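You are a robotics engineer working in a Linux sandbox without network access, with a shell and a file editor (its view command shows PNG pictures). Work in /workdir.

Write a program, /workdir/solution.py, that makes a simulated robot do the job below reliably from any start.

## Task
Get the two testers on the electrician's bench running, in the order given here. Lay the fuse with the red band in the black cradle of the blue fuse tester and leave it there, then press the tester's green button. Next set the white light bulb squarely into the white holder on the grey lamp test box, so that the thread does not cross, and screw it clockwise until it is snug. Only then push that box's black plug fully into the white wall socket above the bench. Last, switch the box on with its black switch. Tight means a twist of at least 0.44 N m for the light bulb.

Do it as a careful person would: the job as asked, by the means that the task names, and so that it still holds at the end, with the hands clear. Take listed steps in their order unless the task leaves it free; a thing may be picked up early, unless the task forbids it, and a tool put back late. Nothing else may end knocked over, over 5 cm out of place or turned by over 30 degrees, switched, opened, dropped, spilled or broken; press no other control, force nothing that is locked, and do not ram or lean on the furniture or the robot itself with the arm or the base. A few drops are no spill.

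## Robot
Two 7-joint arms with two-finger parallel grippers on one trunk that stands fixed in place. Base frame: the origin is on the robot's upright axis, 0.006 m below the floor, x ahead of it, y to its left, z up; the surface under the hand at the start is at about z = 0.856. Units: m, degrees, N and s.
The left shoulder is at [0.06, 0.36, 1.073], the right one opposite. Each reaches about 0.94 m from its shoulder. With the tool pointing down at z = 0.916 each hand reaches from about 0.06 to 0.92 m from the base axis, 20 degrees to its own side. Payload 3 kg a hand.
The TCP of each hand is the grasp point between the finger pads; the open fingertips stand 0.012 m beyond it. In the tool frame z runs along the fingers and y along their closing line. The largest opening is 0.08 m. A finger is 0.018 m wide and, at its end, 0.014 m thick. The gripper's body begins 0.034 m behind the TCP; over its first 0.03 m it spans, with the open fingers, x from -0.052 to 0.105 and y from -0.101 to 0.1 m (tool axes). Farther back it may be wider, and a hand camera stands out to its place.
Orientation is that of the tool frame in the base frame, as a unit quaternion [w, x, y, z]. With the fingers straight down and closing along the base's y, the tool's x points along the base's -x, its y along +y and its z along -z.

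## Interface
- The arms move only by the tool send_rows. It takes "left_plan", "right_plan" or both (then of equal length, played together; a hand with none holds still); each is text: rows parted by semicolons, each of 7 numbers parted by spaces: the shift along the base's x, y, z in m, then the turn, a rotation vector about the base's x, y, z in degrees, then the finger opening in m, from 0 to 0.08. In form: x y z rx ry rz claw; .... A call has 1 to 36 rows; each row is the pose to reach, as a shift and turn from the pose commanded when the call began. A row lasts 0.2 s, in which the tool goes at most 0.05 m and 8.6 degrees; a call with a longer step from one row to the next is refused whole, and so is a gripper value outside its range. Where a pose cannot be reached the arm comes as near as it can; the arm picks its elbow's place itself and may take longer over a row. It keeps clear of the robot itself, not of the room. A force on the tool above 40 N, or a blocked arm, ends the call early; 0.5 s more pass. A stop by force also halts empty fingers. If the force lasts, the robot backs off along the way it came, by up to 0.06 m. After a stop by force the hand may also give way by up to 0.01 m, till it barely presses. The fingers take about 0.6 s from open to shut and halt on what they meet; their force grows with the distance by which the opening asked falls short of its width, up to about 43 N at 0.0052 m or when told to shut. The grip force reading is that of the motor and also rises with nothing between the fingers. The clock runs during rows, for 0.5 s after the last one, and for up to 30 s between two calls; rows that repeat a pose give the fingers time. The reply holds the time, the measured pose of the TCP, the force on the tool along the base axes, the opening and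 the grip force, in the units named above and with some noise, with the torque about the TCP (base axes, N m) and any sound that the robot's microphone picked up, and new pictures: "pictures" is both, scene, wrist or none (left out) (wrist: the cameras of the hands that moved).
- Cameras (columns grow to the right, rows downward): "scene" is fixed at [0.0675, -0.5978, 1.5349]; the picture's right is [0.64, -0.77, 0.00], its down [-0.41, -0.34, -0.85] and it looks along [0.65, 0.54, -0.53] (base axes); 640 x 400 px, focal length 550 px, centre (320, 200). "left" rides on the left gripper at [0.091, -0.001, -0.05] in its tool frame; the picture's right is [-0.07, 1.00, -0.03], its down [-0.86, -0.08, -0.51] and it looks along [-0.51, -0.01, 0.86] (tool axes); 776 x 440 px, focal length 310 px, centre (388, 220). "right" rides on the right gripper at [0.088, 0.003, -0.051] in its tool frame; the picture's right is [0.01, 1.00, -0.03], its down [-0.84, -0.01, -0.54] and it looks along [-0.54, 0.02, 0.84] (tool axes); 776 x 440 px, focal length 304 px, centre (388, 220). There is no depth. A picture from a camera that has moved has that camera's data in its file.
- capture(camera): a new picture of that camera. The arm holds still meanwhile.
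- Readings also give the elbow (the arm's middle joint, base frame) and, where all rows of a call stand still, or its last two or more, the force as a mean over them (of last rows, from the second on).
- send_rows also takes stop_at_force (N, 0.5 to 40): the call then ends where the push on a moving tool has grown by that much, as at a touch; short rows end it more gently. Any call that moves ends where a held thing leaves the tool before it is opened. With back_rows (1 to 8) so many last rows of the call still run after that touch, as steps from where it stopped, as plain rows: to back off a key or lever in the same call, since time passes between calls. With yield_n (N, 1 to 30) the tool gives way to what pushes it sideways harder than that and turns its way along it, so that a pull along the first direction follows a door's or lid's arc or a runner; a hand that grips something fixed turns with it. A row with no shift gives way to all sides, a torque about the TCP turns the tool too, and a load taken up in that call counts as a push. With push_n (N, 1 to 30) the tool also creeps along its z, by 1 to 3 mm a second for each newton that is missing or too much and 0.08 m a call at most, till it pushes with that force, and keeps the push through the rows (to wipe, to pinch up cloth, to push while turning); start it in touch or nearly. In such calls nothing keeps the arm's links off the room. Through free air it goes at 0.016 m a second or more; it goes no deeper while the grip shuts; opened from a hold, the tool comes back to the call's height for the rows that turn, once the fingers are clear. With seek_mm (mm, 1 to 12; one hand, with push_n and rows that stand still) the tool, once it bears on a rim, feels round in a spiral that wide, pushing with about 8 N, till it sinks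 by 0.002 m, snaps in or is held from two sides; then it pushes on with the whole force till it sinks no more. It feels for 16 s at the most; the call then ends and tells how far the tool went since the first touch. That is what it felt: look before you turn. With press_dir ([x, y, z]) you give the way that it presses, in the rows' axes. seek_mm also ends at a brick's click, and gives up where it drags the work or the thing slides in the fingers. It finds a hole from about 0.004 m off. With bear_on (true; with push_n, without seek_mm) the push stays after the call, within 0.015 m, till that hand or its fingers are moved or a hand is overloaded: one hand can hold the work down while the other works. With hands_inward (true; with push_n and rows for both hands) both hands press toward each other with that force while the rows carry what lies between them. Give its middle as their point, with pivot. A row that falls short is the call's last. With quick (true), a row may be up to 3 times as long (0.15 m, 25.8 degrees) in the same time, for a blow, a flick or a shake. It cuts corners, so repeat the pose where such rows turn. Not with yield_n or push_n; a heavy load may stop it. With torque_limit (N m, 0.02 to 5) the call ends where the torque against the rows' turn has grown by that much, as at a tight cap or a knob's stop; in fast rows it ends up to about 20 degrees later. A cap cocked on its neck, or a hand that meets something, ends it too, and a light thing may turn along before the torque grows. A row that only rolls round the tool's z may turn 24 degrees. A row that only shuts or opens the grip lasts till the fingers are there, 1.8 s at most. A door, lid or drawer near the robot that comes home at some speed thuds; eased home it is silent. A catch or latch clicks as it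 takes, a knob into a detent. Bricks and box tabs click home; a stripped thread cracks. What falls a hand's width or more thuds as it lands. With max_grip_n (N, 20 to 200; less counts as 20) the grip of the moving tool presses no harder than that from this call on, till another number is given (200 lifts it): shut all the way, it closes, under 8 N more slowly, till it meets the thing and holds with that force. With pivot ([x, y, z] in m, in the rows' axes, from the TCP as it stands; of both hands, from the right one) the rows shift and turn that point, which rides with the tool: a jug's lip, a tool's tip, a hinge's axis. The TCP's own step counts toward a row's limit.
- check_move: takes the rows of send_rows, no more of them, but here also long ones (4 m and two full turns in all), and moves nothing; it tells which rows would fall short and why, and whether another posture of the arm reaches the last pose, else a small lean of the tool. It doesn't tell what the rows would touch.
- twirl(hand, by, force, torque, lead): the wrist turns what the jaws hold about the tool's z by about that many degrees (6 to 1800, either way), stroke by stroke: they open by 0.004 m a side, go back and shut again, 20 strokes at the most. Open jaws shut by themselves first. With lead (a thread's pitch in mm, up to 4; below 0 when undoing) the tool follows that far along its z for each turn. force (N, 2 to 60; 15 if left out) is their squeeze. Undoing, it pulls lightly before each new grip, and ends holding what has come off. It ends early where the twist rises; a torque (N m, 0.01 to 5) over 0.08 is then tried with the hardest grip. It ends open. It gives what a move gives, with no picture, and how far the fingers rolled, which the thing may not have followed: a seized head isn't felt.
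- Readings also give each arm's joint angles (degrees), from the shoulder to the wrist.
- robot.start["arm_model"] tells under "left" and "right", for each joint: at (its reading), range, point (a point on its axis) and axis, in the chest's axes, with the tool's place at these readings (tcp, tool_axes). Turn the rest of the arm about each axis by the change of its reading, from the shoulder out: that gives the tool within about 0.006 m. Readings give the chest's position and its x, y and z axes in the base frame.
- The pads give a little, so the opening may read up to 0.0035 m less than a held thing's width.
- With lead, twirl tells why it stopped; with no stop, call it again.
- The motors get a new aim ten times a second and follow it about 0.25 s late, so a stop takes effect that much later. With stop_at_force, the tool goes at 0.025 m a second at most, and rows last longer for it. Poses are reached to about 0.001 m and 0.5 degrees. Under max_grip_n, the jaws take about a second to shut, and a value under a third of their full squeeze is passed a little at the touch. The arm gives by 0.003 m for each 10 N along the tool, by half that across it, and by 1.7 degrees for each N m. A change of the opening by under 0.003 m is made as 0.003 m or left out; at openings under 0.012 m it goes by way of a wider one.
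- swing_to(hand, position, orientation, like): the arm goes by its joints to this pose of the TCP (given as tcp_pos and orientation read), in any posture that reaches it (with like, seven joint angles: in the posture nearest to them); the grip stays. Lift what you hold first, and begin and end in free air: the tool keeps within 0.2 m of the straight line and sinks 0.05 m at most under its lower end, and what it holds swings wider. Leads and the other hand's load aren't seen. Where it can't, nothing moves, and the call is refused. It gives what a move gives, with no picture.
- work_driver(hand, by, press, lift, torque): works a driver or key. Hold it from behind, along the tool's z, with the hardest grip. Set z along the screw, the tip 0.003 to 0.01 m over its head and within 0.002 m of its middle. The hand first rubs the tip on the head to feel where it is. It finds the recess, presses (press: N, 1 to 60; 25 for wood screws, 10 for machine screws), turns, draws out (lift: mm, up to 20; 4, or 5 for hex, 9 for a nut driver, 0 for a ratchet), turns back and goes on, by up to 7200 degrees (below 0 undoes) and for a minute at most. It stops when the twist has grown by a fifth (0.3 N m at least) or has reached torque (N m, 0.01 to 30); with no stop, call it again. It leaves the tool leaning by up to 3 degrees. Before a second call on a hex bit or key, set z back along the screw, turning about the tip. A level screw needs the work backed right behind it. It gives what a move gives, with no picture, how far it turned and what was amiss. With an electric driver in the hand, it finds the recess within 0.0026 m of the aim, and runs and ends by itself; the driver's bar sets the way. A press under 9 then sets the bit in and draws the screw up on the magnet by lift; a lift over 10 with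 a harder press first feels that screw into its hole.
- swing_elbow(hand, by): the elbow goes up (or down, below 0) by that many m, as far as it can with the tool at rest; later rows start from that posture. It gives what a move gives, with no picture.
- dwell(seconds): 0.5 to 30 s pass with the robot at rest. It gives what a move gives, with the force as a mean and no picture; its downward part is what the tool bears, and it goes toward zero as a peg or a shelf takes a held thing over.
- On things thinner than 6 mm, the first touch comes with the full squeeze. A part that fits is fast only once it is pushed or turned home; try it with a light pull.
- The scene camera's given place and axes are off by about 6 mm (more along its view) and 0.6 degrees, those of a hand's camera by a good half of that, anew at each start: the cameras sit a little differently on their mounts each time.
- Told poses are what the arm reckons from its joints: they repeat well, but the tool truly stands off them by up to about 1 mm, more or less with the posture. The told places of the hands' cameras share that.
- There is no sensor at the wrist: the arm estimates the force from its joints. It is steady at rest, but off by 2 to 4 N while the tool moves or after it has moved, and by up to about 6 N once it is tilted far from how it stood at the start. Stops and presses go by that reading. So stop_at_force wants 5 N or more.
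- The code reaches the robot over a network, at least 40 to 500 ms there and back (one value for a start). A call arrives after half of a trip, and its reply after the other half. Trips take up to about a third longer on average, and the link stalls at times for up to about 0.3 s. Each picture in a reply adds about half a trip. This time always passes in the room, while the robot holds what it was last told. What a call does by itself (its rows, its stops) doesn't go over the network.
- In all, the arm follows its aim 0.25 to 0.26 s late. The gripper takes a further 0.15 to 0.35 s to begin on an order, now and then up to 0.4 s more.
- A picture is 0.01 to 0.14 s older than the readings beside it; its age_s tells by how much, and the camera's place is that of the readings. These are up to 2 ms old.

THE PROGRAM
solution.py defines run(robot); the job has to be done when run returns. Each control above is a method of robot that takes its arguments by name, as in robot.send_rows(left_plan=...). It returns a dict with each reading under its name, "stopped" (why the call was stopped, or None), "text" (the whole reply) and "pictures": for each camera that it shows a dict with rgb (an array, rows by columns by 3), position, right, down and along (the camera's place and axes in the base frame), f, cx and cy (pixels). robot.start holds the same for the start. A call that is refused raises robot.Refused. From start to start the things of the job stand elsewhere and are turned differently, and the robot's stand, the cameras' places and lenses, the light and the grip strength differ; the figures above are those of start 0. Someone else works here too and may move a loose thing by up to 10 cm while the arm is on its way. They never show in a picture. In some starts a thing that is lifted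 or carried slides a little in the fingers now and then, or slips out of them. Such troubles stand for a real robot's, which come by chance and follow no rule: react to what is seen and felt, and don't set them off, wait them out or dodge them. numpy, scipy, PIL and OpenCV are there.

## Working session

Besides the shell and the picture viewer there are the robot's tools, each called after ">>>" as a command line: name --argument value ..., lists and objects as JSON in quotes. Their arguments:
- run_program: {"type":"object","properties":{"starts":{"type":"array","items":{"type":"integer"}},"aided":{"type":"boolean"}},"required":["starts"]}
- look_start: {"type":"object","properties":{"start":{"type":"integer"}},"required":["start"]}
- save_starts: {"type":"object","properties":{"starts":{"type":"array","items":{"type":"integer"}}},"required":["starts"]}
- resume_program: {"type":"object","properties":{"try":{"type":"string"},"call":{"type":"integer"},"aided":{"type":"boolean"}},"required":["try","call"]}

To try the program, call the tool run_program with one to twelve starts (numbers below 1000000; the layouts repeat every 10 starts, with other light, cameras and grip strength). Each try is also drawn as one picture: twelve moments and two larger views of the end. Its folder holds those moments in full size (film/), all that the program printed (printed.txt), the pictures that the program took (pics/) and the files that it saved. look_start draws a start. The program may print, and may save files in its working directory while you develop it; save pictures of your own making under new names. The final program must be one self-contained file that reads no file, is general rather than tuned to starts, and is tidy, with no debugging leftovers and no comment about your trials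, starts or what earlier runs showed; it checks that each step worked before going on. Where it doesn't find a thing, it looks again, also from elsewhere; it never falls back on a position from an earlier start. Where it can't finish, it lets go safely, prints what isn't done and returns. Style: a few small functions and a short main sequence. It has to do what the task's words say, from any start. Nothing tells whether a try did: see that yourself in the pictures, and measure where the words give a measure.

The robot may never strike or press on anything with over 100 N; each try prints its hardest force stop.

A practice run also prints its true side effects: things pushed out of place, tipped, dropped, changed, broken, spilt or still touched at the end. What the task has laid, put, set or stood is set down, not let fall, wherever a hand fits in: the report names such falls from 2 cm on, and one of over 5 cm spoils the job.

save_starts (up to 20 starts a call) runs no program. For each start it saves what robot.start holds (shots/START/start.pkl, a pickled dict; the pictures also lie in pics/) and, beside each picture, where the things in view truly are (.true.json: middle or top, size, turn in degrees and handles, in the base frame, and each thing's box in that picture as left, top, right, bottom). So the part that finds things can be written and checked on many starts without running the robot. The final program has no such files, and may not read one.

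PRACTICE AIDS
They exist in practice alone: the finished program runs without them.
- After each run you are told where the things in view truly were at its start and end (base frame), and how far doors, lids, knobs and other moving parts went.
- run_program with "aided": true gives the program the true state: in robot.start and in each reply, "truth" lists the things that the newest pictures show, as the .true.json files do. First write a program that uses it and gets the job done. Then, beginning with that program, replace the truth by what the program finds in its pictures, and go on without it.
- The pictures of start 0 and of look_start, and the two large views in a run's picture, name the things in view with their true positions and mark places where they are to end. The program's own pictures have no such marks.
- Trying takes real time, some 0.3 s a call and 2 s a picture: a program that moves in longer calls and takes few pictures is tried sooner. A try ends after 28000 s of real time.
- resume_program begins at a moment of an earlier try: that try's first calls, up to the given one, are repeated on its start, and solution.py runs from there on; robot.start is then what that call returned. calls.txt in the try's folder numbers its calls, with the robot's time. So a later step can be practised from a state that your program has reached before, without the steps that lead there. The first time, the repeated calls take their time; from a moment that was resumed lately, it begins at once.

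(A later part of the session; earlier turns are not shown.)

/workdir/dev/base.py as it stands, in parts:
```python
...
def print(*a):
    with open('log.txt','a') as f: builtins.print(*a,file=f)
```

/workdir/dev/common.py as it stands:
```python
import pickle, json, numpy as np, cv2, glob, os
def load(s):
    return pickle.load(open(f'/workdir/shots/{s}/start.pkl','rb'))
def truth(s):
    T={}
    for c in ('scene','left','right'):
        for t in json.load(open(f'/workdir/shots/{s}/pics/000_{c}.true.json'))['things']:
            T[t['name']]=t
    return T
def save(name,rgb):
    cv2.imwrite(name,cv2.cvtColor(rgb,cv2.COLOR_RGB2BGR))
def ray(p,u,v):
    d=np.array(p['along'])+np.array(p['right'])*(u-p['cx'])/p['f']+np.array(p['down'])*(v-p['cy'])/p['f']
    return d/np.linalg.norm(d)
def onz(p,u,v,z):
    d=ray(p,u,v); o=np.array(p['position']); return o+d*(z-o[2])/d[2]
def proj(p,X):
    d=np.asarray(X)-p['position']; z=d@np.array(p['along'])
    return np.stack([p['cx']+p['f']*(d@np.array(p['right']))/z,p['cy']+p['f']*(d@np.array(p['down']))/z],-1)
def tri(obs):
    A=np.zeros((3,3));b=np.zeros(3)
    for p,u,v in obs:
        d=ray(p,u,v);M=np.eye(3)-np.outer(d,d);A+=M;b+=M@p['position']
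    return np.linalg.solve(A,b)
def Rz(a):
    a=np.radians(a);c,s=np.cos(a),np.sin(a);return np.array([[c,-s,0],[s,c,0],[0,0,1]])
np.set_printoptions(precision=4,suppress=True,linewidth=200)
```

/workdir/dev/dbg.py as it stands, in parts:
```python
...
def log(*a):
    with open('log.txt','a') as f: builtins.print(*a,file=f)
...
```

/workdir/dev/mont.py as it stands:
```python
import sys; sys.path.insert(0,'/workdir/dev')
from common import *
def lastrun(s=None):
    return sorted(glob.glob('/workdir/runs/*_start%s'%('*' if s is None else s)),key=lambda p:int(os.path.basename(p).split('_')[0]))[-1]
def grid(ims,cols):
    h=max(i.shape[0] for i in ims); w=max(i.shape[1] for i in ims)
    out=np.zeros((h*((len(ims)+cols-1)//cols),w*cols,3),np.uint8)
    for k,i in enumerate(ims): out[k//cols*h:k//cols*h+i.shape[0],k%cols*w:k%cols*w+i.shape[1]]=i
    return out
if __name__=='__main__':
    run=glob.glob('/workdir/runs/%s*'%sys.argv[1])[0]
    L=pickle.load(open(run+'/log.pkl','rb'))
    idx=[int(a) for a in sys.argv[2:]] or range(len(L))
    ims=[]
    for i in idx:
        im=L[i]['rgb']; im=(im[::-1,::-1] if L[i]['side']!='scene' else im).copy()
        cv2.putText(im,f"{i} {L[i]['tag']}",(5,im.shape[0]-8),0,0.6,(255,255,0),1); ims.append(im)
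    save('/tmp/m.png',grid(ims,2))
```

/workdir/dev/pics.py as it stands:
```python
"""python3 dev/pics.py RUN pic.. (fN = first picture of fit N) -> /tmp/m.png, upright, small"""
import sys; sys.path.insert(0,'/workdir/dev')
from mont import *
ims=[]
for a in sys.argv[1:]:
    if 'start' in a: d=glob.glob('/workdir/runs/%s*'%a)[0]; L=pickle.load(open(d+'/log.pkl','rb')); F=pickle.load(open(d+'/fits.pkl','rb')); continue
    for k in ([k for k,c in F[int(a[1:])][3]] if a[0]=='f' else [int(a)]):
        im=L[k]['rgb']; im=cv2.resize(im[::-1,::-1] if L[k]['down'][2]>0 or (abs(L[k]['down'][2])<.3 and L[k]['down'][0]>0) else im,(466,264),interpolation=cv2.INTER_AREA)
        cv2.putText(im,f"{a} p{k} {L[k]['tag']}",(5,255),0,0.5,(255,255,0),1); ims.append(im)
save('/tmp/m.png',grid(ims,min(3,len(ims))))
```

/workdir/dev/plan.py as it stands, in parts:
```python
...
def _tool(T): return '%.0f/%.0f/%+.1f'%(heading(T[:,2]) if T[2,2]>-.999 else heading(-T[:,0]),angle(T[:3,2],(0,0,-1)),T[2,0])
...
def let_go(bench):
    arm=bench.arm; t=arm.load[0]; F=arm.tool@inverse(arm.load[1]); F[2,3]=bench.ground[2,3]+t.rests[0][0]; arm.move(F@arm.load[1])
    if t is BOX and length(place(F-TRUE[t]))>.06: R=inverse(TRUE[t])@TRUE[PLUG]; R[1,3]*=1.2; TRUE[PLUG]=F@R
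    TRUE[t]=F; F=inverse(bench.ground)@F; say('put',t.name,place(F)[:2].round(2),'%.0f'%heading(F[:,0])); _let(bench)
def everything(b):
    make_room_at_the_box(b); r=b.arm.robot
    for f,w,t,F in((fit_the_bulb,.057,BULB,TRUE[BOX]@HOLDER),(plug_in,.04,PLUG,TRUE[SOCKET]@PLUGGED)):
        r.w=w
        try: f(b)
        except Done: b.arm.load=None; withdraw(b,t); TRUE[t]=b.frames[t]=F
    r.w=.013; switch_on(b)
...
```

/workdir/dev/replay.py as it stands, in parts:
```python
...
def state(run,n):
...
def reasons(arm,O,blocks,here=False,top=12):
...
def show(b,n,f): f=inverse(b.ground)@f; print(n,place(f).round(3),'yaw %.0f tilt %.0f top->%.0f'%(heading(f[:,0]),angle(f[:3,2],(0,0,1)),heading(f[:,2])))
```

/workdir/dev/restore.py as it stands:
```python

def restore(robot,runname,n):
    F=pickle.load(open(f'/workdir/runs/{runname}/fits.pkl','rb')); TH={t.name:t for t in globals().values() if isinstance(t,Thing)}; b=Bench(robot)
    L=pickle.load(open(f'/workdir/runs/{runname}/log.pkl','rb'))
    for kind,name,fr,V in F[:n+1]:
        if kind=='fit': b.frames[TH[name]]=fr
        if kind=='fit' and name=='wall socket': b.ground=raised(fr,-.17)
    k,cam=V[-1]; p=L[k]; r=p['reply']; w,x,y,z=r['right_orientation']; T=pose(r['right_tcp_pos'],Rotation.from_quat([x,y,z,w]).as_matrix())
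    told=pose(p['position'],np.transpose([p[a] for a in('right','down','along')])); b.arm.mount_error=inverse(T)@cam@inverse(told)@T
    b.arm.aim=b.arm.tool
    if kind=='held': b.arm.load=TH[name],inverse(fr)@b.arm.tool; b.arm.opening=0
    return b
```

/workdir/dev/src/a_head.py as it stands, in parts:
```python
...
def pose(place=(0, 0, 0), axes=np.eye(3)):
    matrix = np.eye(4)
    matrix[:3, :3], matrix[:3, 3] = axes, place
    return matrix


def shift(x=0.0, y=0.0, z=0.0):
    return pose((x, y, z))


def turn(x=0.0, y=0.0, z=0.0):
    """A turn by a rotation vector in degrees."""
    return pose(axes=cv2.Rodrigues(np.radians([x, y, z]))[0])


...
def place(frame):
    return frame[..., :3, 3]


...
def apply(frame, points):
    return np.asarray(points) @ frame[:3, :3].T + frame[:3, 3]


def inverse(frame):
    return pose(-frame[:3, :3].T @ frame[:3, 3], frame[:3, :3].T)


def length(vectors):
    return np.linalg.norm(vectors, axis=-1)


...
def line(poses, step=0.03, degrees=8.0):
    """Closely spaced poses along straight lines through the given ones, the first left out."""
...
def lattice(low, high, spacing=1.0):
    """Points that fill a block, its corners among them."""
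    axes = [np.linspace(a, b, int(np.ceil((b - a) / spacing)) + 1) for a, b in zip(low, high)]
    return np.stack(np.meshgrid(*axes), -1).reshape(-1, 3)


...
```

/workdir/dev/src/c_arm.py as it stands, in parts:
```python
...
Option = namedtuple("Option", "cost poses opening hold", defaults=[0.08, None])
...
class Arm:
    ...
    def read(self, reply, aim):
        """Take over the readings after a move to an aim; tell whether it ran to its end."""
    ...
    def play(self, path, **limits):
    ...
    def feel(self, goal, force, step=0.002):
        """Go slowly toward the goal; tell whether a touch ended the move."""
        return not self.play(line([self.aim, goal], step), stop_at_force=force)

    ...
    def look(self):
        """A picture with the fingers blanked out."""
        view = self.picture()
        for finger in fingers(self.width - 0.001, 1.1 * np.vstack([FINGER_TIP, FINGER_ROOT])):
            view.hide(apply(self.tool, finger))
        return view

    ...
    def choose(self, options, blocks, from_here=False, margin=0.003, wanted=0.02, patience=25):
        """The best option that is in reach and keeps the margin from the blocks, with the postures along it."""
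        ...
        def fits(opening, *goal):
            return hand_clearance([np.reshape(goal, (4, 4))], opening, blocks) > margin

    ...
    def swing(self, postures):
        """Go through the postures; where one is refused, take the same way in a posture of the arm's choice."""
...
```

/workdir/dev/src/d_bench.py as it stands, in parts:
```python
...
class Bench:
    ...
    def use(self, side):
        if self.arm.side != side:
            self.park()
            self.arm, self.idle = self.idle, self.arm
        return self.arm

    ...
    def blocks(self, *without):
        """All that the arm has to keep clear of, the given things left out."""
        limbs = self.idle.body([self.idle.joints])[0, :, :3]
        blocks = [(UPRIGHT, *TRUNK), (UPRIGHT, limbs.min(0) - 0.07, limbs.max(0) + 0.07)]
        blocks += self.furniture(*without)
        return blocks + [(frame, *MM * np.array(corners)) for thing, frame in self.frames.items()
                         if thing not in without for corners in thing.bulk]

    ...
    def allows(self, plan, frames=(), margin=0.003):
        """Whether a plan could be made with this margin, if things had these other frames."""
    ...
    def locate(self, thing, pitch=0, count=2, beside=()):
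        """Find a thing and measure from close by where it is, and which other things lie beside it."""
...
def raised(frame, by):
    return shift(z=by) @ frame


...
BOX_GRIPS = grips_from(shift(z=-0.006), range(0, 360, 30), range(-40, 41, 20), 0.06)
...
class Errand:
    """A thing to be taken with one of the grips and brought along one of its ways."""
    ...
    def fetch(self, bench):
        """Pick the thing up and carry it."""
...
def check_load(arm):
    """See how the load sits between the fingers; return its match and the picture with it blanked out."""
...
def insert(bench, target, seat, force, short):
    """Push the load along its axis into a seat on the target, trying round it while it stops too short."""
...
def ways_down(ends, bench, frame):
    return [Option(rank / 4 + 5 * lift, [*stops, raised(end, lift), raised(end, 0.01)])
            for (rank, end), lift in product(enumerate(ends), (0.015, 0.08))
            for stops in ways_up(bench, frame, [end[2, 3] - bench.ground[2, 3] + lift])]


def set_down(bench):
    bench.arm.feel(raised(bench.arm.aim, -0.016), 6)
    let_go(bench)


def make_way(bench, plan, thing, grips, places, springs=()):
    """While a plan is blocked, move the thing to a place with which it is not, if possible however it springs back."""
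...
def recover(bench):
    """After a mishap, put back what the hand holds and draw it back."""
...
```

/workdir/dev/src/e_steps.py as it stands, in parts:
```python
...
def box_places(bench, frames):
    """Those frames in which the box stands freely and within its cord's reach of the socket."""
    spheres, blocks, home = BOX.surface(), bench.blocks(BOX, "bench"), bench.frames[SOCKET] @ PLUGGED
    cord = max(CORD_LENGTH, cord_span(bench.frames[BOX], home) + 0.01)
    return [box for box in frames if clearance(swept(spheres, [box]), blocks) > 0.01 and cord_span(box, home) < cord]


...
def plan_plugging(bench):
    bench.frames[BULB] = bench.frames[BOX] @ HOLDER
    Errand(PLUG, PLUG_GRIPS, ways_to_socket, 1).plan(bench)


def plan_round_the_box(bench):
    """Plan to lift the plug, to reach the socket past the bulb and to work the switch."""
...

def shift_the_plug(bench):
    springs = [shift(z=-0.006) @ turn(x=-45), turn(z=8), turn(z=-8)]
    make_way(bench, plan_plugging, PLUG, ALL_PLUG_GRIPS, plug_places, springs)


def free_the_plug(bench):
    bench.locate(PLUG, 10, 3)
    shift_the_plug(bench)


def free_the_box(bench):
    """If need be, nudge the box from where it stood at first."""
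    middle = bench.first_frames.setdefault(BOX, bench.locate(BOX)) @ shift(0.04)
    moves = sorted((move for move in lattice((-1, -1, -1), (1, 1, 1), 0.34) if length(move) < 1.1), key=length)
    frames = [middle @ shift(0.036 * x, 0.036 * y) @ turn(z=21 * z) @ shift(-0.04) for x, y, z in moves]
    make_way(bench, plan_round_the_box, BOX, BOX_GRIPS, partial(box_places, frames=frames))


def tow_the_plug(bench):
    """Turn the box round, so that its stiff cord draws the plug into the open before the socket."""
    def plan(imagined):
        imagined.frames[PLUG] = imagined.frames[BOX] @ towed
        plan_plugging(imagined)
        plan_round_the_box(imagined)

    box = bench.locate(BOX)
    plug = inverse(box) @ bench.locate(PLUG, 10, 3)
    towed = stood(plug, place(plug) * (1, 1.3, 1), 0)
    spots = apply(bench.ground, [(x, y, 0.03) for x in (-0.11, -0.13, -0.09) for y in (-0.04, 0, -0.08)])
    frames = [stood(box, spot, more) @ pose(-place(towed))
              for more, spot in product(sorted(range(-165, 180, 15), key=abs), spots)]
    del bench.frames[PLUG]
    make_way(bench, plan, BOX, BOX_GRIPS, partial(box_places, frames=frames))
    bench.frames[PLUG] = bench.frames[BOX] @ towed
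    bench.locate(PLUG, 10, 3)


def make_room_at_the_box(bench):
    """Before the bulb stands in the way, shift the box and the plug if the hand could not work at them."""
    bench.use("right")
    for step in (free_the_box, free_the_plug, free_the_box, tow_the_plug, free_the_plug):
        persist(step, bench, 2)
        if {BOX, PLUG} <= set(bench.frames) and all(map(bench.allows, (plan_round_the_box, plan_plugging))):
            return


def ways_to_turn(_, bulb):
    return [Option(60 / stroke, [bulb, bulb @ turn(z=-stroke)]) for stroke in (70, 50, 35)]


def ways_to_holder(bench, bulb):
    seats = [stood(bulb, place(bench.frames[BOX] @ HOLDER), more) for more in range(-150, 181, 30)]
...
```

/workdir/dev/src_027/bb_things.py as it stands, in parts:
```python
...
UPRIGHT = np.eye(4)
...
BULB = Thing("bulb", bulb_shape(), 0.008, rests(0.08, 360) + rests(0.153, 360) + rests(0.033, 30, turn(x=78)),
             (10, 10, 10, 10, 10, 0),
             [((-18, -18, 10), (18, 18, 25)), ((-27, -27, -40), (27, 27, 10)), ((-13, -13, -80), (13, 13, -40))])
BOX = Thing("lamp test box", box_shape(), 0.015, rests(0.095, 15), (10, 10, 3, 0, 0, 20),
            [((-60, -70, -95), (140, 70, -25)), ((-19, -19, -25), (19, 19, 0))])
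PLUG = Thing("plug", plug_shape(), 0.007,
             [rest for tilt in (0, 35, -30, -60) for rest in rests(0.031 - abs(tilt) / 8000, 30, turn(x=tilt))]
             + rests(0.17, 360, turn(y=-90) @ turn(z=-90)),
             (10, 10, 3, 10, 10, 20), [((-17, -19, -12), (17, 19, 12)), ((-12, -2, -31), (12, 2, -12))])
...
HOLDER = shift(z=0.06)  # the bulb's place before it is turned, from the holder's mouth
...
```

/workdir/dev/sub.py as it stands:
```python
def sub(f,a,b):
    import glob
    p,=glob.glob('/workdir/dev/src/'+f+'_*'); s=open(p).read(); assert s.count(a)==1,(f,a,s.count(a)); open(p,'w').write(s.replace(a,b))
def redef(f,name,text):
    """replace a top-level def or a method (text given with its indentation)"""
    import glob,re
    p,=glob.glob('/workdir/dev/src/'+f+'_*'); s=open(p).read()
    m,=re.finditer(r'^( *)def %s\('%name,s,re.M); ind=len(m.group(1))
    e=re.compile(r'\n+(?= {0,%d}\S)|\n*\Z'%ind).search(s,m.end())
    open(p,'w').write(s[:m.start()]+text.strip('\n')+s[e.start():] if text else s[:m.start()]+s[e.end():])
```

```bash
cd /workdir && grep -n capture runs/030_start3/calls.txt | tail -5 | cut -c1-100; python3 -c "
import pickle
print(pickle.load(open('runs/030_start3/log.pkl','rb'))[6]['truth']['lamp test box plug'])"
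cat > dev/e9.py <<'E'

def run(robot):
    b=restore(robot,'027_start3',25); arm=b.arm
    def pitch(g): return -np.degrees(np.arctan2(g[1,2],-g[2,2]))
    def pitched(g,p): return pose(place(g))@turn(x=pitch(g)-p)@pose(-place(g))@g
    def true(sign): t=TRUTH['lamp test box plug']; return inverse(pose(t['centre'])@turn(z=t['yaw'])@turn(x=sign*t['tilt'])@shift(z=.0095))@arm.tool
    def tell(n,g): log('#>',n,'p %.0f'%pitch(g),'grip at',(place(g)*1000).round(1),'pins',(apply(inverse(g),(0,0,-.031))*1000).round(1))
    arm.look(); arm.load=PLUG,true(-1); tell('start',arm.load[1])
    for T0,T1,p1,force in ((15,39,35,28),(-20,-45,-45,28),(15,39,35,20)):
      try:
        g=arm.load[1]; g1=pitched(g,p1); O=[]
        for yaw,(x,y) in product((70,100,136,170,200,235,270),((-.14,-.01),(-.12,-.02),(-.17,-.03))):
            tip=b.ground@shift(x,y)@turn(z=yaw); P=lambda T:tip@turn(x=T)@shift(z=.031)
            O.append(Option(abs(yaw-170)/300,[raised(pose((*place(tip)[:2],arm.tool[2,3]),arm.tool[:3,:3]),.02),raised(P(T0),.03)@g,raised(P(T0),.008)@g,P(T0)@g,P(T1)@g1],.045))
        way,Q=arm.choose(O,b.blocks(PLUG),from_here=True,margin=0)
        arm.swing(Q[len(line([arm.tool,*way.poses[:3]])):0:-3][::-1])
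        arm.feel(raised(way.poses[3],-.012),6); arm.play([arm.aim]*3,max_grip_n=20)
        end=pose(place(arm.aim),way.poses[4][:3,:3]); path=[arm.aim]*6+line([arm.aim,end],.002,2.5)
        arm.play(path[:36],push_n=force,press_dir=[0,0,-1]); log('#>',SPY.last['text'][:600]); z=arm.tool[2,3]-b.ground[2,3]
        arm.aim=arm.tool; arm.play(line([arm.aim,raised(arm.aim,.012)],.004),max_grip_n=200); arm.load=PLUG,g1; check_load(arm)
        log('#>',T0,T1,_tool(way.poses[3]),'z %.4f'%z); tell('meant',g1); tell('seen',arm.load[1])
        tg=min(true(1),true(-1),key=lambda t:length(place(t-g))); tell('true',tg); arm.load=PLUG,tg
      except Failed: break
E
dev/mk dev/restore.py dev/e9.py
```

```text
307:307 612.2 s capture
316:316 623.5 s capture
317:317 624.7 s capture
329:329 643.2 s capture
330:330 644.6 s capture
{'name': 'lamp test box plug', 'centre': [0.63, -0.628, 0.873], 'size': [0.036, 0.04, 0.043], 'yaw': 166.0, 'tilt': 43, 'foot_top_z': [0.844, 0.903]}
```

>>> resume_program --try "030_start3" --call 317 --aided true

```text
start 3: the program ran to its end; ended at 625 s after 1 calls; force stops 0; side effects: lamp tester plug is still touched; picture: runs/031_start3/film.png
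truly, at the start (base frame, m): red fuse middle [0.545, -0.101, 0.864], turned -105.0 degrees; fuse cradle top [0.383, 0.004, 0.896], turned -95.0 degrees; fuse test button middle [0.464, -0.049, 0.9], slid to -0.0 (shut 0.0, open 0.004); lamp test box middle [0.656, -0.464, 0.902], turned -4.0 degrees; lamp test box plug middle [0.735, -0.589, 0.876], turned 113.0 degrees; lamp test box socket middle [0.774, -0.659, 1.025], turned -93.0 degrees; lamp test switch middle [0.7, -0.55, 0.884], turned to -0.0 degrees (shut 0.0, open 50.0); clips drawer middle [0.695, -0.454, 1.442], slid to 0.0253 (shut 0.0, open 0.128); glands drawer middle [0.701, -0.354, 1.442], slid to 0.0254 (shut 0.0, open 0.128); earths drawer middle [0.721, -0.455, 1.377], slid to 0.0 (shut 0.0, open 0.128); saddles drawer middle [0.721, -0.455, 1.312], slid to -0.0 (shut 0.0, open 0.128); studs drawer middle [0.726, -0.355, 1.377], slid to 0.0 (shut 0.0, open 0.128); crimps drawer middle [0.726, -0.355, 1.312], slid to 0.0 (shut 0.0, open 0.128); crimps packet middle [0.729, -0.355, 1.31], turned -93.0 degrees; markers drawer middle [0.721, -0.455, 1.247], slid to -0.0 (shut 0.0, open 0.128); pins drawer middle [0.707, -0.254, 1.377], slid to 0.0252 (shut 0.0, open 0.128)
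truly, at the end (base frame, m): lamp test box middle [0.643, -0.453, 0.902], turned -13.0 degrees; lamp test box plug middle [0.63, -0.628, 0.873], turned 166.0 degrees; lamp test box socket middle [0.774, -0.659, 1.025], turned -93.0 degrees; lamp test box cord middle [0.711, -0.532, 0.875]; light bulb middle [0.604, -0.444, 0.981], turned 120.0 degrees; double socket plate middle [0.397, -0.542, 0.868], turned -97.0 degrees; double socket plate middle [0.396, -0.54, 0.859], turned -100.0 degrees; double socket plate middle [0.285, -0.529, 0.868], turned -92.0 degrees; single back box middle [0.38, -0.367, 0.872], turned -88.0 degrees; markers drawer middle [0.721, -0.455, 1.247], slid to -0.0 (shut 0.0, open 0.128); markers packet middle [0.734, -0.45, 1.245], turned -80.0 degrees; voltage pen middle [0.409, 0.232, 0.864], turned -83.0 degrees; single back box middle [0.288, -0.36, 0.872], turned -91.0 degrees; single back box middle [0.386, -0.268, 0.872], turned -100.0 degrees
truly, parts that move: fuse test button slides from 0 (shut) to 4 (open) mm: -0 at the start, -0 to -0 on the way, -0 at the end; lamp test switch turns from 0 (shut) to 50 (open) degrees: -0 at the start, -0 to -0 on the way, -0 at the end; clips drawer slides from 0 (shut) to 128 (open) mm: 25.3 at the start, 25.3 to 25.3 on the way, 25.3 at the end; glands drawer slides from 0 (shut) to 128 (open) mm: 25.4 at the start, 25.4 to 25.4 on the way, 25.4 at the end; earths drawer slides from 0 (shut) to 128 (open) mm: 0 at the start, 0 to 0 on the way, 0 at the end; saddles drawer slides from 0 (shut) to 128 (open) mm: -0 at the start, -0 to -0 on the way, -0 at the end; studs drawer slides from 0 (shut) to 128 (open) mm: 0 at the start, 0 to 0 on the way, 0 at the end; crimps drawer slides from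 0 (shut) to 128 (open) mm: 0 at the start, 0 to 0 on the way, 0 at the end
```

```bash
cd /workdir && W=420 dev/lg 031
```

```text
=== 031_start3
#> start p -43 grip at [1. -7.3 12.] pins [-24.1 0.2 36.4]
#! FAILED the right hand finds no clear way
cpu 0 pictures 2
```

```bash
cd /workdir && cat > /tmp/r3.py <<'E'
import sys; sys.path.insert(0,'/workdir/dev')
from replay import *
b,F=state('027_start3',25); arm=b.arm; b.frames[BULB]=b.frames[BOX]@HOLDER
p=pickle.load(open('/workdir/runs/031_start3/log.pkl','rb'))[-1]; arm.read(p['reply'],UPRIGHT); t=p['truth']['lamp test box plug']
g=inverse(pose(t['centre'])@turn(z=t['yaw'])@turn(x=-t['tilt'])@shift(z=.0095))@arm.tool
def pitch(g): return -np.degrees(np.arctan2(g[1,2],-g[2,2]))
T0,T1,p1=15,39,35
g1=pose(place(g))@turn(x=pitch(g)-p1)@pose(-place(g))@g; O=[]
for yaw,(x,y) in product((100,136,170,200,235,270,300,330),((-.14,-.01),(-.12,-.02),(-.17,-.03),(-.1,-.06))):
    tip=b.ground@shift(x,y)@turn(z=yaw); P=lambda T:tip@turn(x=T)@shift(z=.031)
    O.append(Option(yaw/300,[raised(pose((*place(tip)[:2],arm.tool[2,3]),arm.tool[:3,:3]),.03),raised(P(T0),.03)@g,raised(P(T0),.008)@g,P(T0)@g,P(T1)@g1],.045))
reasons(arm,O,b.blocks(PLUG),True)
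E
python3 /tmp/r3.py
```

```text
  -4/58/+0.8>11/4/+0.1 {'lost1': 3, 'no 0/1 limb parts bin -50 gap 8': 1}
  -174/58/+0.8>-159/4/+0.1 {'hand back wall -107': 1, 'hand back wall -127': 1, 'hand back wall -77': 1, 'hand back wall -147': 1}
  -138/58/+0.8>-123/4/+0.1 {'hand back wall -32': 1, 'hand back wall -52': 1, 'hand back wall -2': 1, 'hand back wall -72': 1}
  -104/58/+0.8>-89/4/+0.1 {'hand lamp test box -37': 1, 'hand lamp test box -25': 1, 'hand bulb -34': 1, 'hand wall socket -14': 1}
  -74/58/+0.8>-59/4/+0.1 {'hand bulb -44': 1, 'hand bulb -49': 1, 'hand lamp test box -34': 1, 'hand bulb -33': 1}
  -39/58/+0.8>-24/4/+0.1 {'lost4': 2, 'hand lamp test box -17': 1, 'hand lamp test box -9': 1}
  26/58/+0.8>41/4/+0.1 {'lost1': 3, 'hand parts bin -0': 1}
  56/58/+0.8>71/4/+0.1 {'lost1': 3, 'hand parts bin -11': 1}
```

```bash
cd /workdir && sed -i 's/product((100,136,170,200,235,270,300,330),/product((0,20,40,250,260),/' /tmp/r3.py && python3 /tmp/r3.py && sed -i 's/product((70,100,/product((0,20,40,70,100,/; s/,3\]),arm.tool\[:3,:3\]),.02)/,3]),arm.tool[:3,:3]),.03)/' dev/e9.py && dev/mk dev/restore.py dev/e9.py
```

```text
  86/58/+0.8>101/4/+0.1 {'hand wall socket -3': 1, 'hand wall socket -19': 1, 'OK 1/1 limb parts bin 44 gap 18': 1, 'hand back wall -30': 1}
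  106/58/+0.8>121/4/+0.1 {'hand back wall -17': 1, 'hand back wall -37': 1, 'OK 1/1 limb drawer cabinet 53 gap 13': 1, 'hand back wall -57': 1}
  126/58/+0.8>141/4/+0.1 {'hand back wall -29': 1, 'hand back wall -49': 1, 'hand back wall -18': 1, 'hand back wall -69': 1}
  -24/58/+0.8>-9/4/+0.1 {'lost4': 3, 'lost1': 1}
  -14/58/+0.8>1/4/+0.1 {'lost1': 4}
```

>>> resume_program --try "030_start3" --call 317 --aided true

```text
start 3: the program ran to its end; ended at 648 s after 15 calls; force stops 0; side effects: lamp tester plug is still touched; lamp tester cord is still touched; picture: runs/032_start3/film.png
truly, at the start (base frame, m): red fuse middle [0.545, -0.101, 0.864], turned -105.0 degrees; fuse cradle top [0.383, 0.004, 0.896], turned -95.0 degrees; fuse test button middle [0.464, -0.049, 0.9], slid to -0.0 (shut 0.0, open 0.004); lamp test box middle [0.656, -0.464, 0.902], turned -4.0 degrees; lamp test box plug middle [0.735, -0.589, 0.876], turned 113.0 degrees; lamp test box socket middle [0.774, -0.659, 1.025], turned -93.0 degrees; lamp test switch middle [0.7, -0.55, 0.884], turned to -0.0 degrees (shut 0.0, open 50.0); clips drawer middle [0.695, -0.454, 1.442], slid to 0.0253 (shut 0.0, open 0.128); glands drawer middle [0.701, -0.354, 1.442], slid to 0.0254 (shut 0.0, open 0.128); earths drawer middle [0.721, -0.455, 1.377], slid to 0.0 (shut 0.0, open 0.128); saddles drawer middle [0.721, -0.455, 1.312], slid to -0.0 (shut 0.0, open 0.128); studs drawer middle [0.726, -0.355, 1.377], slid to 0.0 (shut 0.0, open 0.128); crimps drawer middle [0.726, -0.355, 1.312], slid to 0.0 (shut 0.0, open 0.128); crimps packet middle [0.729, -0.355, 1.31], turned -93.0 degrees; markers drawer middle [0.721, -0.455, 1.247], slid to -0.0 (shut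 0.0, open 0.128); pins drawer middle [0.707, -0.254, 1.377], slid to 0.0252 (shut 0.0, open 0.128)
truly, at the end (base frame, m): lamp test box middle [0.629, -0.471, 0.902], turned -25.0 degrees; lamp test box plug middle [0.594, -0.669, 0.874], turned -6.0 degrees; lamp test box socket middle [0.774, -0.659, 1.025], turned -93.0 degrees; lamp test box cord middle [0.683, -0.61, 0.863]; double socket plate middle [0.397, -0.542, 0.868], turned -97.0 degrees; double socket plate middle [0.396, -0.54, 0.859], turned -100.0 degrees; light bulb middle [0.593, -0.453, 0.981], turned 108.0 degrees; double socket plate middle [0.285, -0.529, 0.868], turned -92.0 degrees; single back box middle [0.38, -0.367, 0.872], turned -88.0 degrees; voltage pen middle [0.409, 0.232, 0.864], turned -83.0 degrees; single back box middle [0.288, -0.36, 0.872], turned -91.0 degrees
truly, parts that move: fuse test button slides from 0 (shut) to 4 (open) mm: -0 at the start, -0 to -0 on the way, -0 at the end; lamp test switch turns from 0 (shut) to 50 (open) degrees: -0 at the start, -0 to -0 on the way, -0 at the end; clips drawer slides from 0 (shut) to 128 (open) mm: 25.3 at the start, 25.3 to 25.3 on the way, 25.3 at the end; glands drawer slides from 0 (shut) to 128 (open) mm: 25.4 at the start, 25.4 to 25.4 on the way, 25.4 at the end; earths drawer slides from 0 (shut) to 128 (open) mm: 0 at the start, 0 to 0 on the way, 0 at the end; saddles drawer slides from 0 (shut) to 128 (open) mm: -0 at the start, -0 to -0 on the way, -0 at the end; studs drawer slides from 0 (shut) to 128 (open) mm: 0 at the start, 0 to 0 on the way, 0 at the end; crimps drawer slides from 0 (shut) to 128 (open) mm: 0 at the start, 0 to 0 on the way, 0 at the end
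```

```bash
cd /workdir && W=420 dev/lg 032
```

```text
=== 032_start3
#> start p -43 grip at [0.8 -7.3 11.8] pins [-24. 0.4 36.3]
# chose of 30 cost 0.6 86/58/0.8 -> 101/4/0.1 gap 18 open 0.045
!11 r t 638.9 [0.5894, -0.6891, 0.8943] F [-0.6, 1.4, 1.2] M [-0.08, -0.27, -0.32] w 0.036 {'force': 6} 
#> t: 646.4
left_tcp_pos: [0.3392, 0.4206, 1.25]
left_orientation: [0.149, -0.095, 0.984, -0.013]
left_contact_force: [-0.2, -2.2, -1.7]
left_moment: [0.09, -0.03, 0.15]
left_gripper_width: 0.08
left_grasp_force: 0.1
left_joint angles: [28.5, -67.3, -21.3, 142.8, -24.8, 85.7, 26.2]
left_elbow: [-0.156, 0.5109, 1.266]
right_tcp_pos: [0.5918, -0.6903, 0.868]
right_orientation: [-0.024, 0.745, 0.666, 0.025]
right_contact_force: [-1.1, 3.3, 23.8]
right_moment: [0.15, 0.44, -0.06]
right_gripper_width: 0.036
right_grasp_force: 22.3
right_joint angles: [-25.9, 29.8, -7.0, 108.4, 10.1, 44.4, 56.9]
right_
#0 [15] held plug sup 0.51 ev 7 err [-2.8 -9.7 -10.9] yaw -5 tilt 39.2 (true -6 33)
# slide [-7.1 -0.1 -7.5] [-0. 0.2 -0.1] w 0.036
#> 15 39 86/58/0.8 z 0.0133
#> meant p 35 grip at [0.8 -7.3 11.8] pins [30.6 -0.8 30.9]
#> seen p 35 grip at [0.9 -5.8 1.6] pins [23.6 -0.9 23.3]
#> true p 29 grip at [-0.8 -21.2 -2.7] pins [32.3 0.9 14.4]
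#! FAILED the right hand finds no clear way
cpu 1 pictures 3
```

```bash
cd /workdir && ls -d runs/*start8; python3 - <<'E'
import sys; sys.path.insert(0,'/workdir/dev')
from replay import *
for r in ('022_start8','023_start8','024_start8','025_start8','026_start8','022_start4','023_start4'):
    if not glob.glob('/workdir/runs/'+r): continue
    b,F=state(r,4); print(r)
    for i,f in enumerate(F):
        if f[1] in('plug',) and f[0]=='fit': show(b,f'{i} {f[1]}',f[2])
    show(b,'box',[f for f in F if f[1]=='lamp test box'][-1][2])
E
```

```text
runs/015_start8
runs/022_start8
runs/023_start8
runs/026_start8
runs/027_start8
022_start8Traceback (most recent call last):
  File "<stdin>", line 8, in <module>
IndexError: list index out of range
```

```bash
cd /workdir && python3 - <<'E'
import sys; sys.path.insert(0,'/workdir/dev')
from replay import *
for d in sorted(glob.glob('/workdir/runs/02[2-6]_*')):
    r=d.split('/')[-1]
    try: b,F=state(r,4)
    except Exception: continue
    if 'set_down' not in open(d+'/log.txt').read() or b.ground is None: continue
    print(r); last={}
    for i,f in enumerate(F):
        if f[1] in('plug','lamp test box') and f[0]=='fit' and np.abs(last.get(f[1],0)-f[2]).max()>.1: show(b,f' {i} {f[1]}',f[2]); last[f[1]]=f[2]
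E
python3 dev/pics.py 026_start8 $(python3 -c "
import pickle
F=pickle.load(open('/workdir/runs/026_start8/fits.pkl','rb')); I=[i for i,f in enumerate(F) if f[:2]==('fit','plug')]; print('f%d f%d'%(I[1],I[-1]))")
```

```text
022_start1
 2 lamp test box [-0.092  0.336  0.094] yaw -105 tilt 0 top->0
 4 plug [-0.024  0.068  0.027] yaw -60 tilt 2 top->5
 24 plug [-0.106  0.018  0.021] yaw -75 tilt 44 top->16
 27 plug [-0.084  0.049  0.022] yaw -45 tilt 45 top->45
 30 plug [-0.062  0.047  0.03 ] yaw -27 tilt 18 top->63
 52 plug [-0.012 -0.     0.17 ] yaw -91 tilt 89 top->179
022_start6
 4 lamp test box [-0.16   0.117  0.094] yaw 2 tilt 0 top->0
 6 plug [-0.081 -0.015  0.029] yaw -88 tilt 2 top->-15
 25 lamp test box [-0.181  0.128  0.095] yaw -13 tilt 0 top->0
 46 plug [-0.103 -0.089  0.032] yaw -90 tilt 17 top->-84
 51 plug [-0.012 -0.     0.17 ] yaw -89 tilt 89 top->-179
 52 lamp test box [-0.192  0.124  0.095] yaw -22 tilt 0 top->0
022_start7
 2 lamp test box [-0.071  0.276  0.093] yaw -121 tilt 0 top->0
 4 plug [-0.03   0.068  0.03 ] yaw -18 tilt 6 top->151
 23 plug [-0.146 -0.022  0.029] yaw -66 tilt 12 top->-146
 24 lamp test box [-0.083  0.251  0.095] yaw -128 tilt 0 top->0
 36 plug [-0.178 -0.024  0.022] yaw -60 tilt 46 top->30
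 39 plug [-0.108 -0.098  0.03 ] yaw -59 tilt 13 top->-135
 47 plug [-0.013 -0.     0.17 ] yaw -89 tilt 90 top->-179
023_start0
 1 lamp test box [-0.215  0.227  0.095] yaw -1 tilt 0 top->0
 3 plug [-0.175 -0.013  0.026] yaw 145 tilt 3 top->-48
 39 plug [-0.013  0.     0.171] yaw -89 tilt 89 top->-179
023_start2
 1 lamp test box [-0.159  0.083  0.094] yaw -171 tilt 0 top->0
 3 plug [0.008 0.205 0.025] yaw -63 tilt 42 top->-0
 20 plug [-0.118  0.29   0.172] yaw 114 tilt 78 top->-179
 21 plug [-0.096 -0.185  0.03 ] yaw -134 tilt 1 top->163
 42 lamp test box [-0.16   0.083  0.095] yaw 94 tilt 0 top->0
 46 plug [-0.081 -0.087  0.032] yaw 128 tilt 30 top->62
 47 plug [-0.188  0.184  0.03 ] yaw 60 tilt 7 top->-1
023_start8
 1 lamp test box [-0.168  0.049  0.094] yaw 8 tilt 0 top->0
 3 plug [-0.019  0.186  0.029] yaw 113 tilt 1 top->-102
 23 plug [-0.026 -0.06   0.163] yaw 111 tilt 99 top->-160
 24 plug [-0.103 -0.056  0.023] yaw -142 tilt 55 top->-52
 26 plug [-0.017  0.676  0.008] yaw -77 tilt 35 top->38
 27 plug [0.004 0.79  0.025] yaw 132 tilt 4 top->-48
 28 plug [-0.027  0.49   0.012] yaw -65 tilt 40 top->51
 29 plug [-0.028  0.571  0.018] yaw 111 tilt 28 top->35
 30 plug [-0.102 -0.056  0.023] yaw -142 tilt 55 top->-52
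 32 plug [-0.019  0.675  0.009] yaw -74 tilt 37 top->42
 33 plug [0.003 0.789 0.025] yaw 132 tilt 4 top->-47
 36 plug [-0.009  0.191  0.047] yaw 87 tilt 40 top->1
 37 plug [-0.001  0.208  0.025] yaw 112 tilt 20 top->-1
 38 plug [-0.103 -0.056  0.023] yaw -141 tilt 55 top->-51
 40 plug [-0.017  0.677  0.008] yaw -78 tilt 35 top->34
 41 plug [-0.001  0.786  0.029] yaw 131 tilt 12 top->11
 42 plug [-0.127  0.481  0.017] yaw -58 tilt 39 top->51
 43 plug [-0.122  0.583  0.016] yaw 147 tilt 45 top->33
 44 plug [-0.103 -0.056  0.023] yaw -142 tilt 55 top->-52
 46 plug [-0.018  0.676  0.009] yaw -75 tilt 36 top->41
 47 plug [0.003 0.789 0.025] yaw 132 tilt 5 top->-60
 61 lamp test box [-0.181  0.032  0.096] yaw -131 tilt 0 top->0
 67 plug [-0.018  0.676  0.008] yaw -76 tilt 36 top->40
 68 plug [0.003 0.789 0.025] yaw 132 tilt 2 top->-72
 69 plug [-0.026  0.489  0.011] yaw -66 tilt 40 top->51
 70 plug [-0.037  0.57   0.025] yaw -90 tilt 7 top->55
 71 plug [-0.083 -0.018  0.033] yaw 47 tilt 50 top->-31
 72 plug [-0.017  0.676  0.008] yaw -77 tilt 35 top->39
 73 plug [0.001 0.788 0.026] yaw 132 tilt 4 top->-57
 74 plug [-0.023  0.49   0.01 ] yaw -72 tilt 38 top->49
 75 plug [-0.035  0.495  0.017] yaw 116 tilt 37 top->28
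 76 plug [-0.084 -0.018  0.035] yaw 48 tilt 49 top->-28
 77 plug [-0.017  0.677  0.007] yaw -76 tilt 36 top->38
 78 plug [0.004 0.79  0.025] yaw 132 tilt 3 top->-43
 79 plug [-0.025  0.488  0.012] yaw -70 tilt 39 top->52
 80 plug [-0.073  0.441  0.029] yaw -177 tilt 7 top->44
 81 plug [-0.037  0.488  0.019] yaw 118 tilt 40 top->29
 82 plug [-0.083 -0.018  0.032] yaw 47 tilt 50 top->-29
 83 plug [-0.406  0.68   0.026] yaw 33 tilt 28 top->87
 84 plug [-0.289  0.615  0.02 ] yaw 88 tilt 56 top->-3
 85 plug [-0.392  0.432  0.022] yaw -167 tilt 3 top->29
023_start9
 1 lamp test box [-0.2    0.192  0.095] yaw -87 tilt 0 top->0
 3 plug [-0.045 -0.123  0.027] yaw 157 tilt 2 top->-112
026_start2
 1 lamp test box [-0.158  0.086  0.095] yaw -172 tilt 0 top->0
 3 plug [-0.099 -0.183  0.03 ] yaw -135 tilt 2 top->-128
 35 plug [-0.09  -0.192  0.029] yaw -117 tilt 17 top->150
 40 plug [-0.012 -0.     0.17 ] yaw -89 tilt 89 top->-179
 41 lamp test box [-0.136  0.094  0.095] yaw -160 tilt 0 top->0
026_start3
 1 lamp test box [-0.164  0.181  0.095] yaw 1 tilt 0 top->0
 3 plug [-0.036  0.063  0.03 ] yaw 118 tilt 13 top->-136
 8 lamp test box [-0.178  0.197  0.095] yaw -5 tilt 0 top->0
 12 plug [-0.103  0.028  0.023] yaw 106 tilt 45 top->-167
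 25 plug [-0.012 -0.001  0.17 ] yaw -91 tilt 89 top->179
026_start8
 1 lamp test box [-0.168  0.049  0.093] yaw 8 tilt 0 top->0
 3 plug [-0.021  0.188  0.029] yaw 112 tilt 1 top->-10
 8 lamp test box [-0.17   0.044  0.095] yaw -1 tilt 0 top->0
 9 plug [-0.038  0.171  0.024] yaw 127 tilt 43 top->-136
```

View /tmp/m.png

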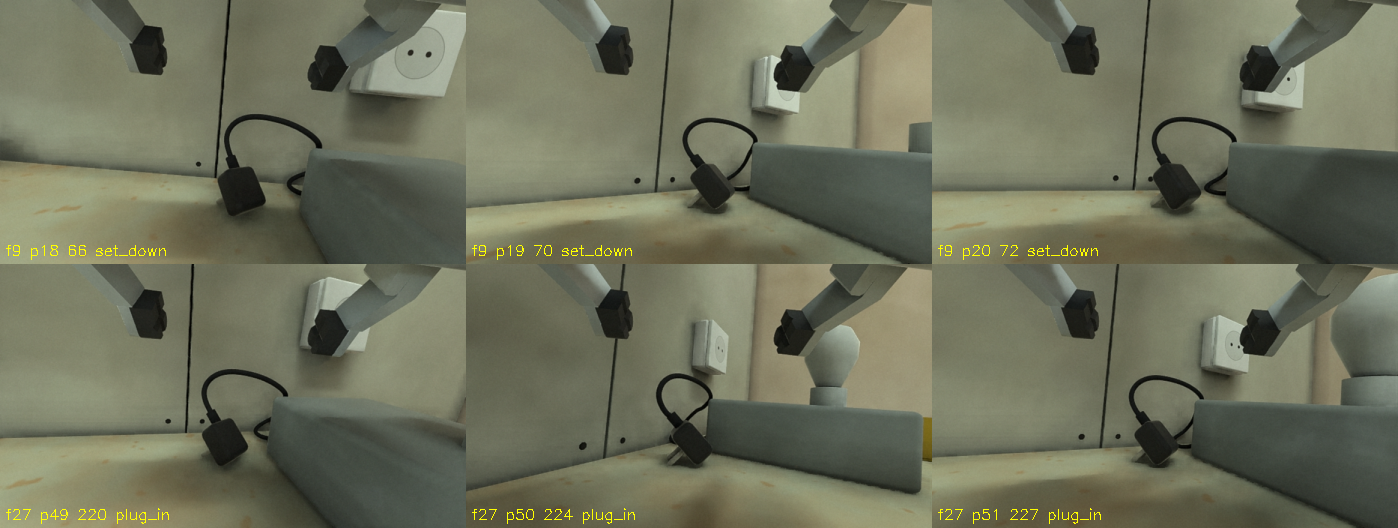

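```bash
cd /workdir
python3 - <<'E'
import sys; sys.path.insert(0,'dev')
from sub import *
redef('e','free_the_plug','')
redef('e','free_the_box','''
def nudge_the_box(plan, bench):
    """Shift the box a little from where it stood at first."""
    middle = bench.first_frames.setdefault(BOX, bench.frames[BOX]) @ shift(0.04)
    moves = sorted((move for move in lattice((-1, -1, -1), (1, 1, 1), 0.34) if length(move) < 1.1), key=length)
    frames = [middle @ shift(0.036 * x, 0.036 * y) @ turn(z=21 * z) @ shift(-0.04) for x, y, z in moves]
    make_way(bench, plan, BOX, BOX_GRIPS, partial(box_places, frames=frames))
''')
redef('e','tow_the_plug','''
def ways_to_tow(bench, box):
    ends = [bench.ground @ shift(x, y, 0.095) @ turn(z=yaw)
            for y, x, yaw in product((0.27, 0.23), (-0.16, -0.12), (-100, -120))]
    return [Option(cost, [low, high, above @ shift(0.15), above, end])
            for cost, (low, high, above, end), *_ in ways_down(box_places(bench, ends), bench, box)]


def tow_the_plug(bench):
    """Draw the box well to the side of the socket, so that the plug trails behind it in the open."""
    plug = inverse(bench.frames[BOX]) @ bench.frames.pop(PLUG)
    Errand(BOX, BOX_GRIPS, ways_to_tow).fetch(bench)
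    set_down(bench)
    bench.frames[PLUG], bench.first_frames = bench.frames[BOX] @ plug, {}
''')
redef('e','make_room_at_the_box','''
def make_room_at_the_box(bench):
    """Before the bulb stands in the way, shift the box and the plug for as long as the hand could not work at them."""
    bench.use("right")
    remedies = [partial(nudge_the_box, plan_all), partial(nudge_the_box, plan_round_the_box), shift_the_plug]
    for remedy in remedies + 2 * [tow_the_plug, *remedies[::-1]]:
        bench.locate(BOX)
        bench.locate(PLUG, 10, 3)
        if bench.allows(plan_all):
            return
        with suppress(*bench.mishaps):
            remedy(bench)
        recover(bench)
''')
sub('e','''def shift_the_plug(bench):''','''def plan_all(bench):
    plan_plugging(bench)
    plan_round_the_box(bench)


def shift_the_plug(bench):''')
E
sed -i 's/R=inverse(TRUE\[t\])@TRUE\[PLUG\]; R\[1,3\]\*=1.2; TRUE\[PLUG\]=F@R/R=inverse(TRUE[t])@TRUE[PLUG]; R[0,3]+=.04; TRUE[PLUG]=F@R@shift(z=-.007)@turn(x=-45)/' dev/plan.py; dev/pp all 3 8 4 1
```

```text
BAD 3 all box(-0.16,0.19,-1) plug(-0.03,0.07,116) bulb(-0.27,0.38,3) [c2.8 37/31/+0.5>23/30/+0.5 gap5 o54 n7 1s] put plug [-0.11 -0.02] 116 [c1.1 86/40/-0.6>-13/40/-0.6 gap46 o60 n8 1s] put lamp test box [-0.16  0.27] -100 FAILED: the plug is nowhere to be seen calls 196 249s
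ok  4 all [c4.2 19/30/-0.5>19/30/-0.5 gap14 o58 n7 3s] put plug [-0.11  0.04] 14 [c3.4 90/60/-0.9>-20/60/-0.9 gap12 o80 n8 1s] [c2.5 74/12/+0.2>5/100/+1.0 gap8 o54 n10 4s] [c0.2 -46/50/+0.8>-46/14/+0.2 gap12 o30 n7 0s] calls 237 163s
BAD 8 all box(-0.17,0.04,10) plug(-0.03,0.18,115) bulb(-0.26,0.40,2) [c0.1 -22/0/-0.0>-36/0/-0.0 gap50 o60 n7 2s] put lamp test box [-0.17  0.04] -4 [c0.6 84/20/-0.3>-12/20/-0.3 gap12 o60 n8 1s] put lamp test box [-0.16  0.27] -100 [c0.6 -12/20/-0.3>-12/20/-0.3 gap12 o60 n8 0s] put lamp test box [-0.16  0.27] -100 [c2.1 60/50/-0.8>-10/50/-0.8 gap8 o80 n8 1s] FAILED: the right hand finds no clear way calls 324 517s
```

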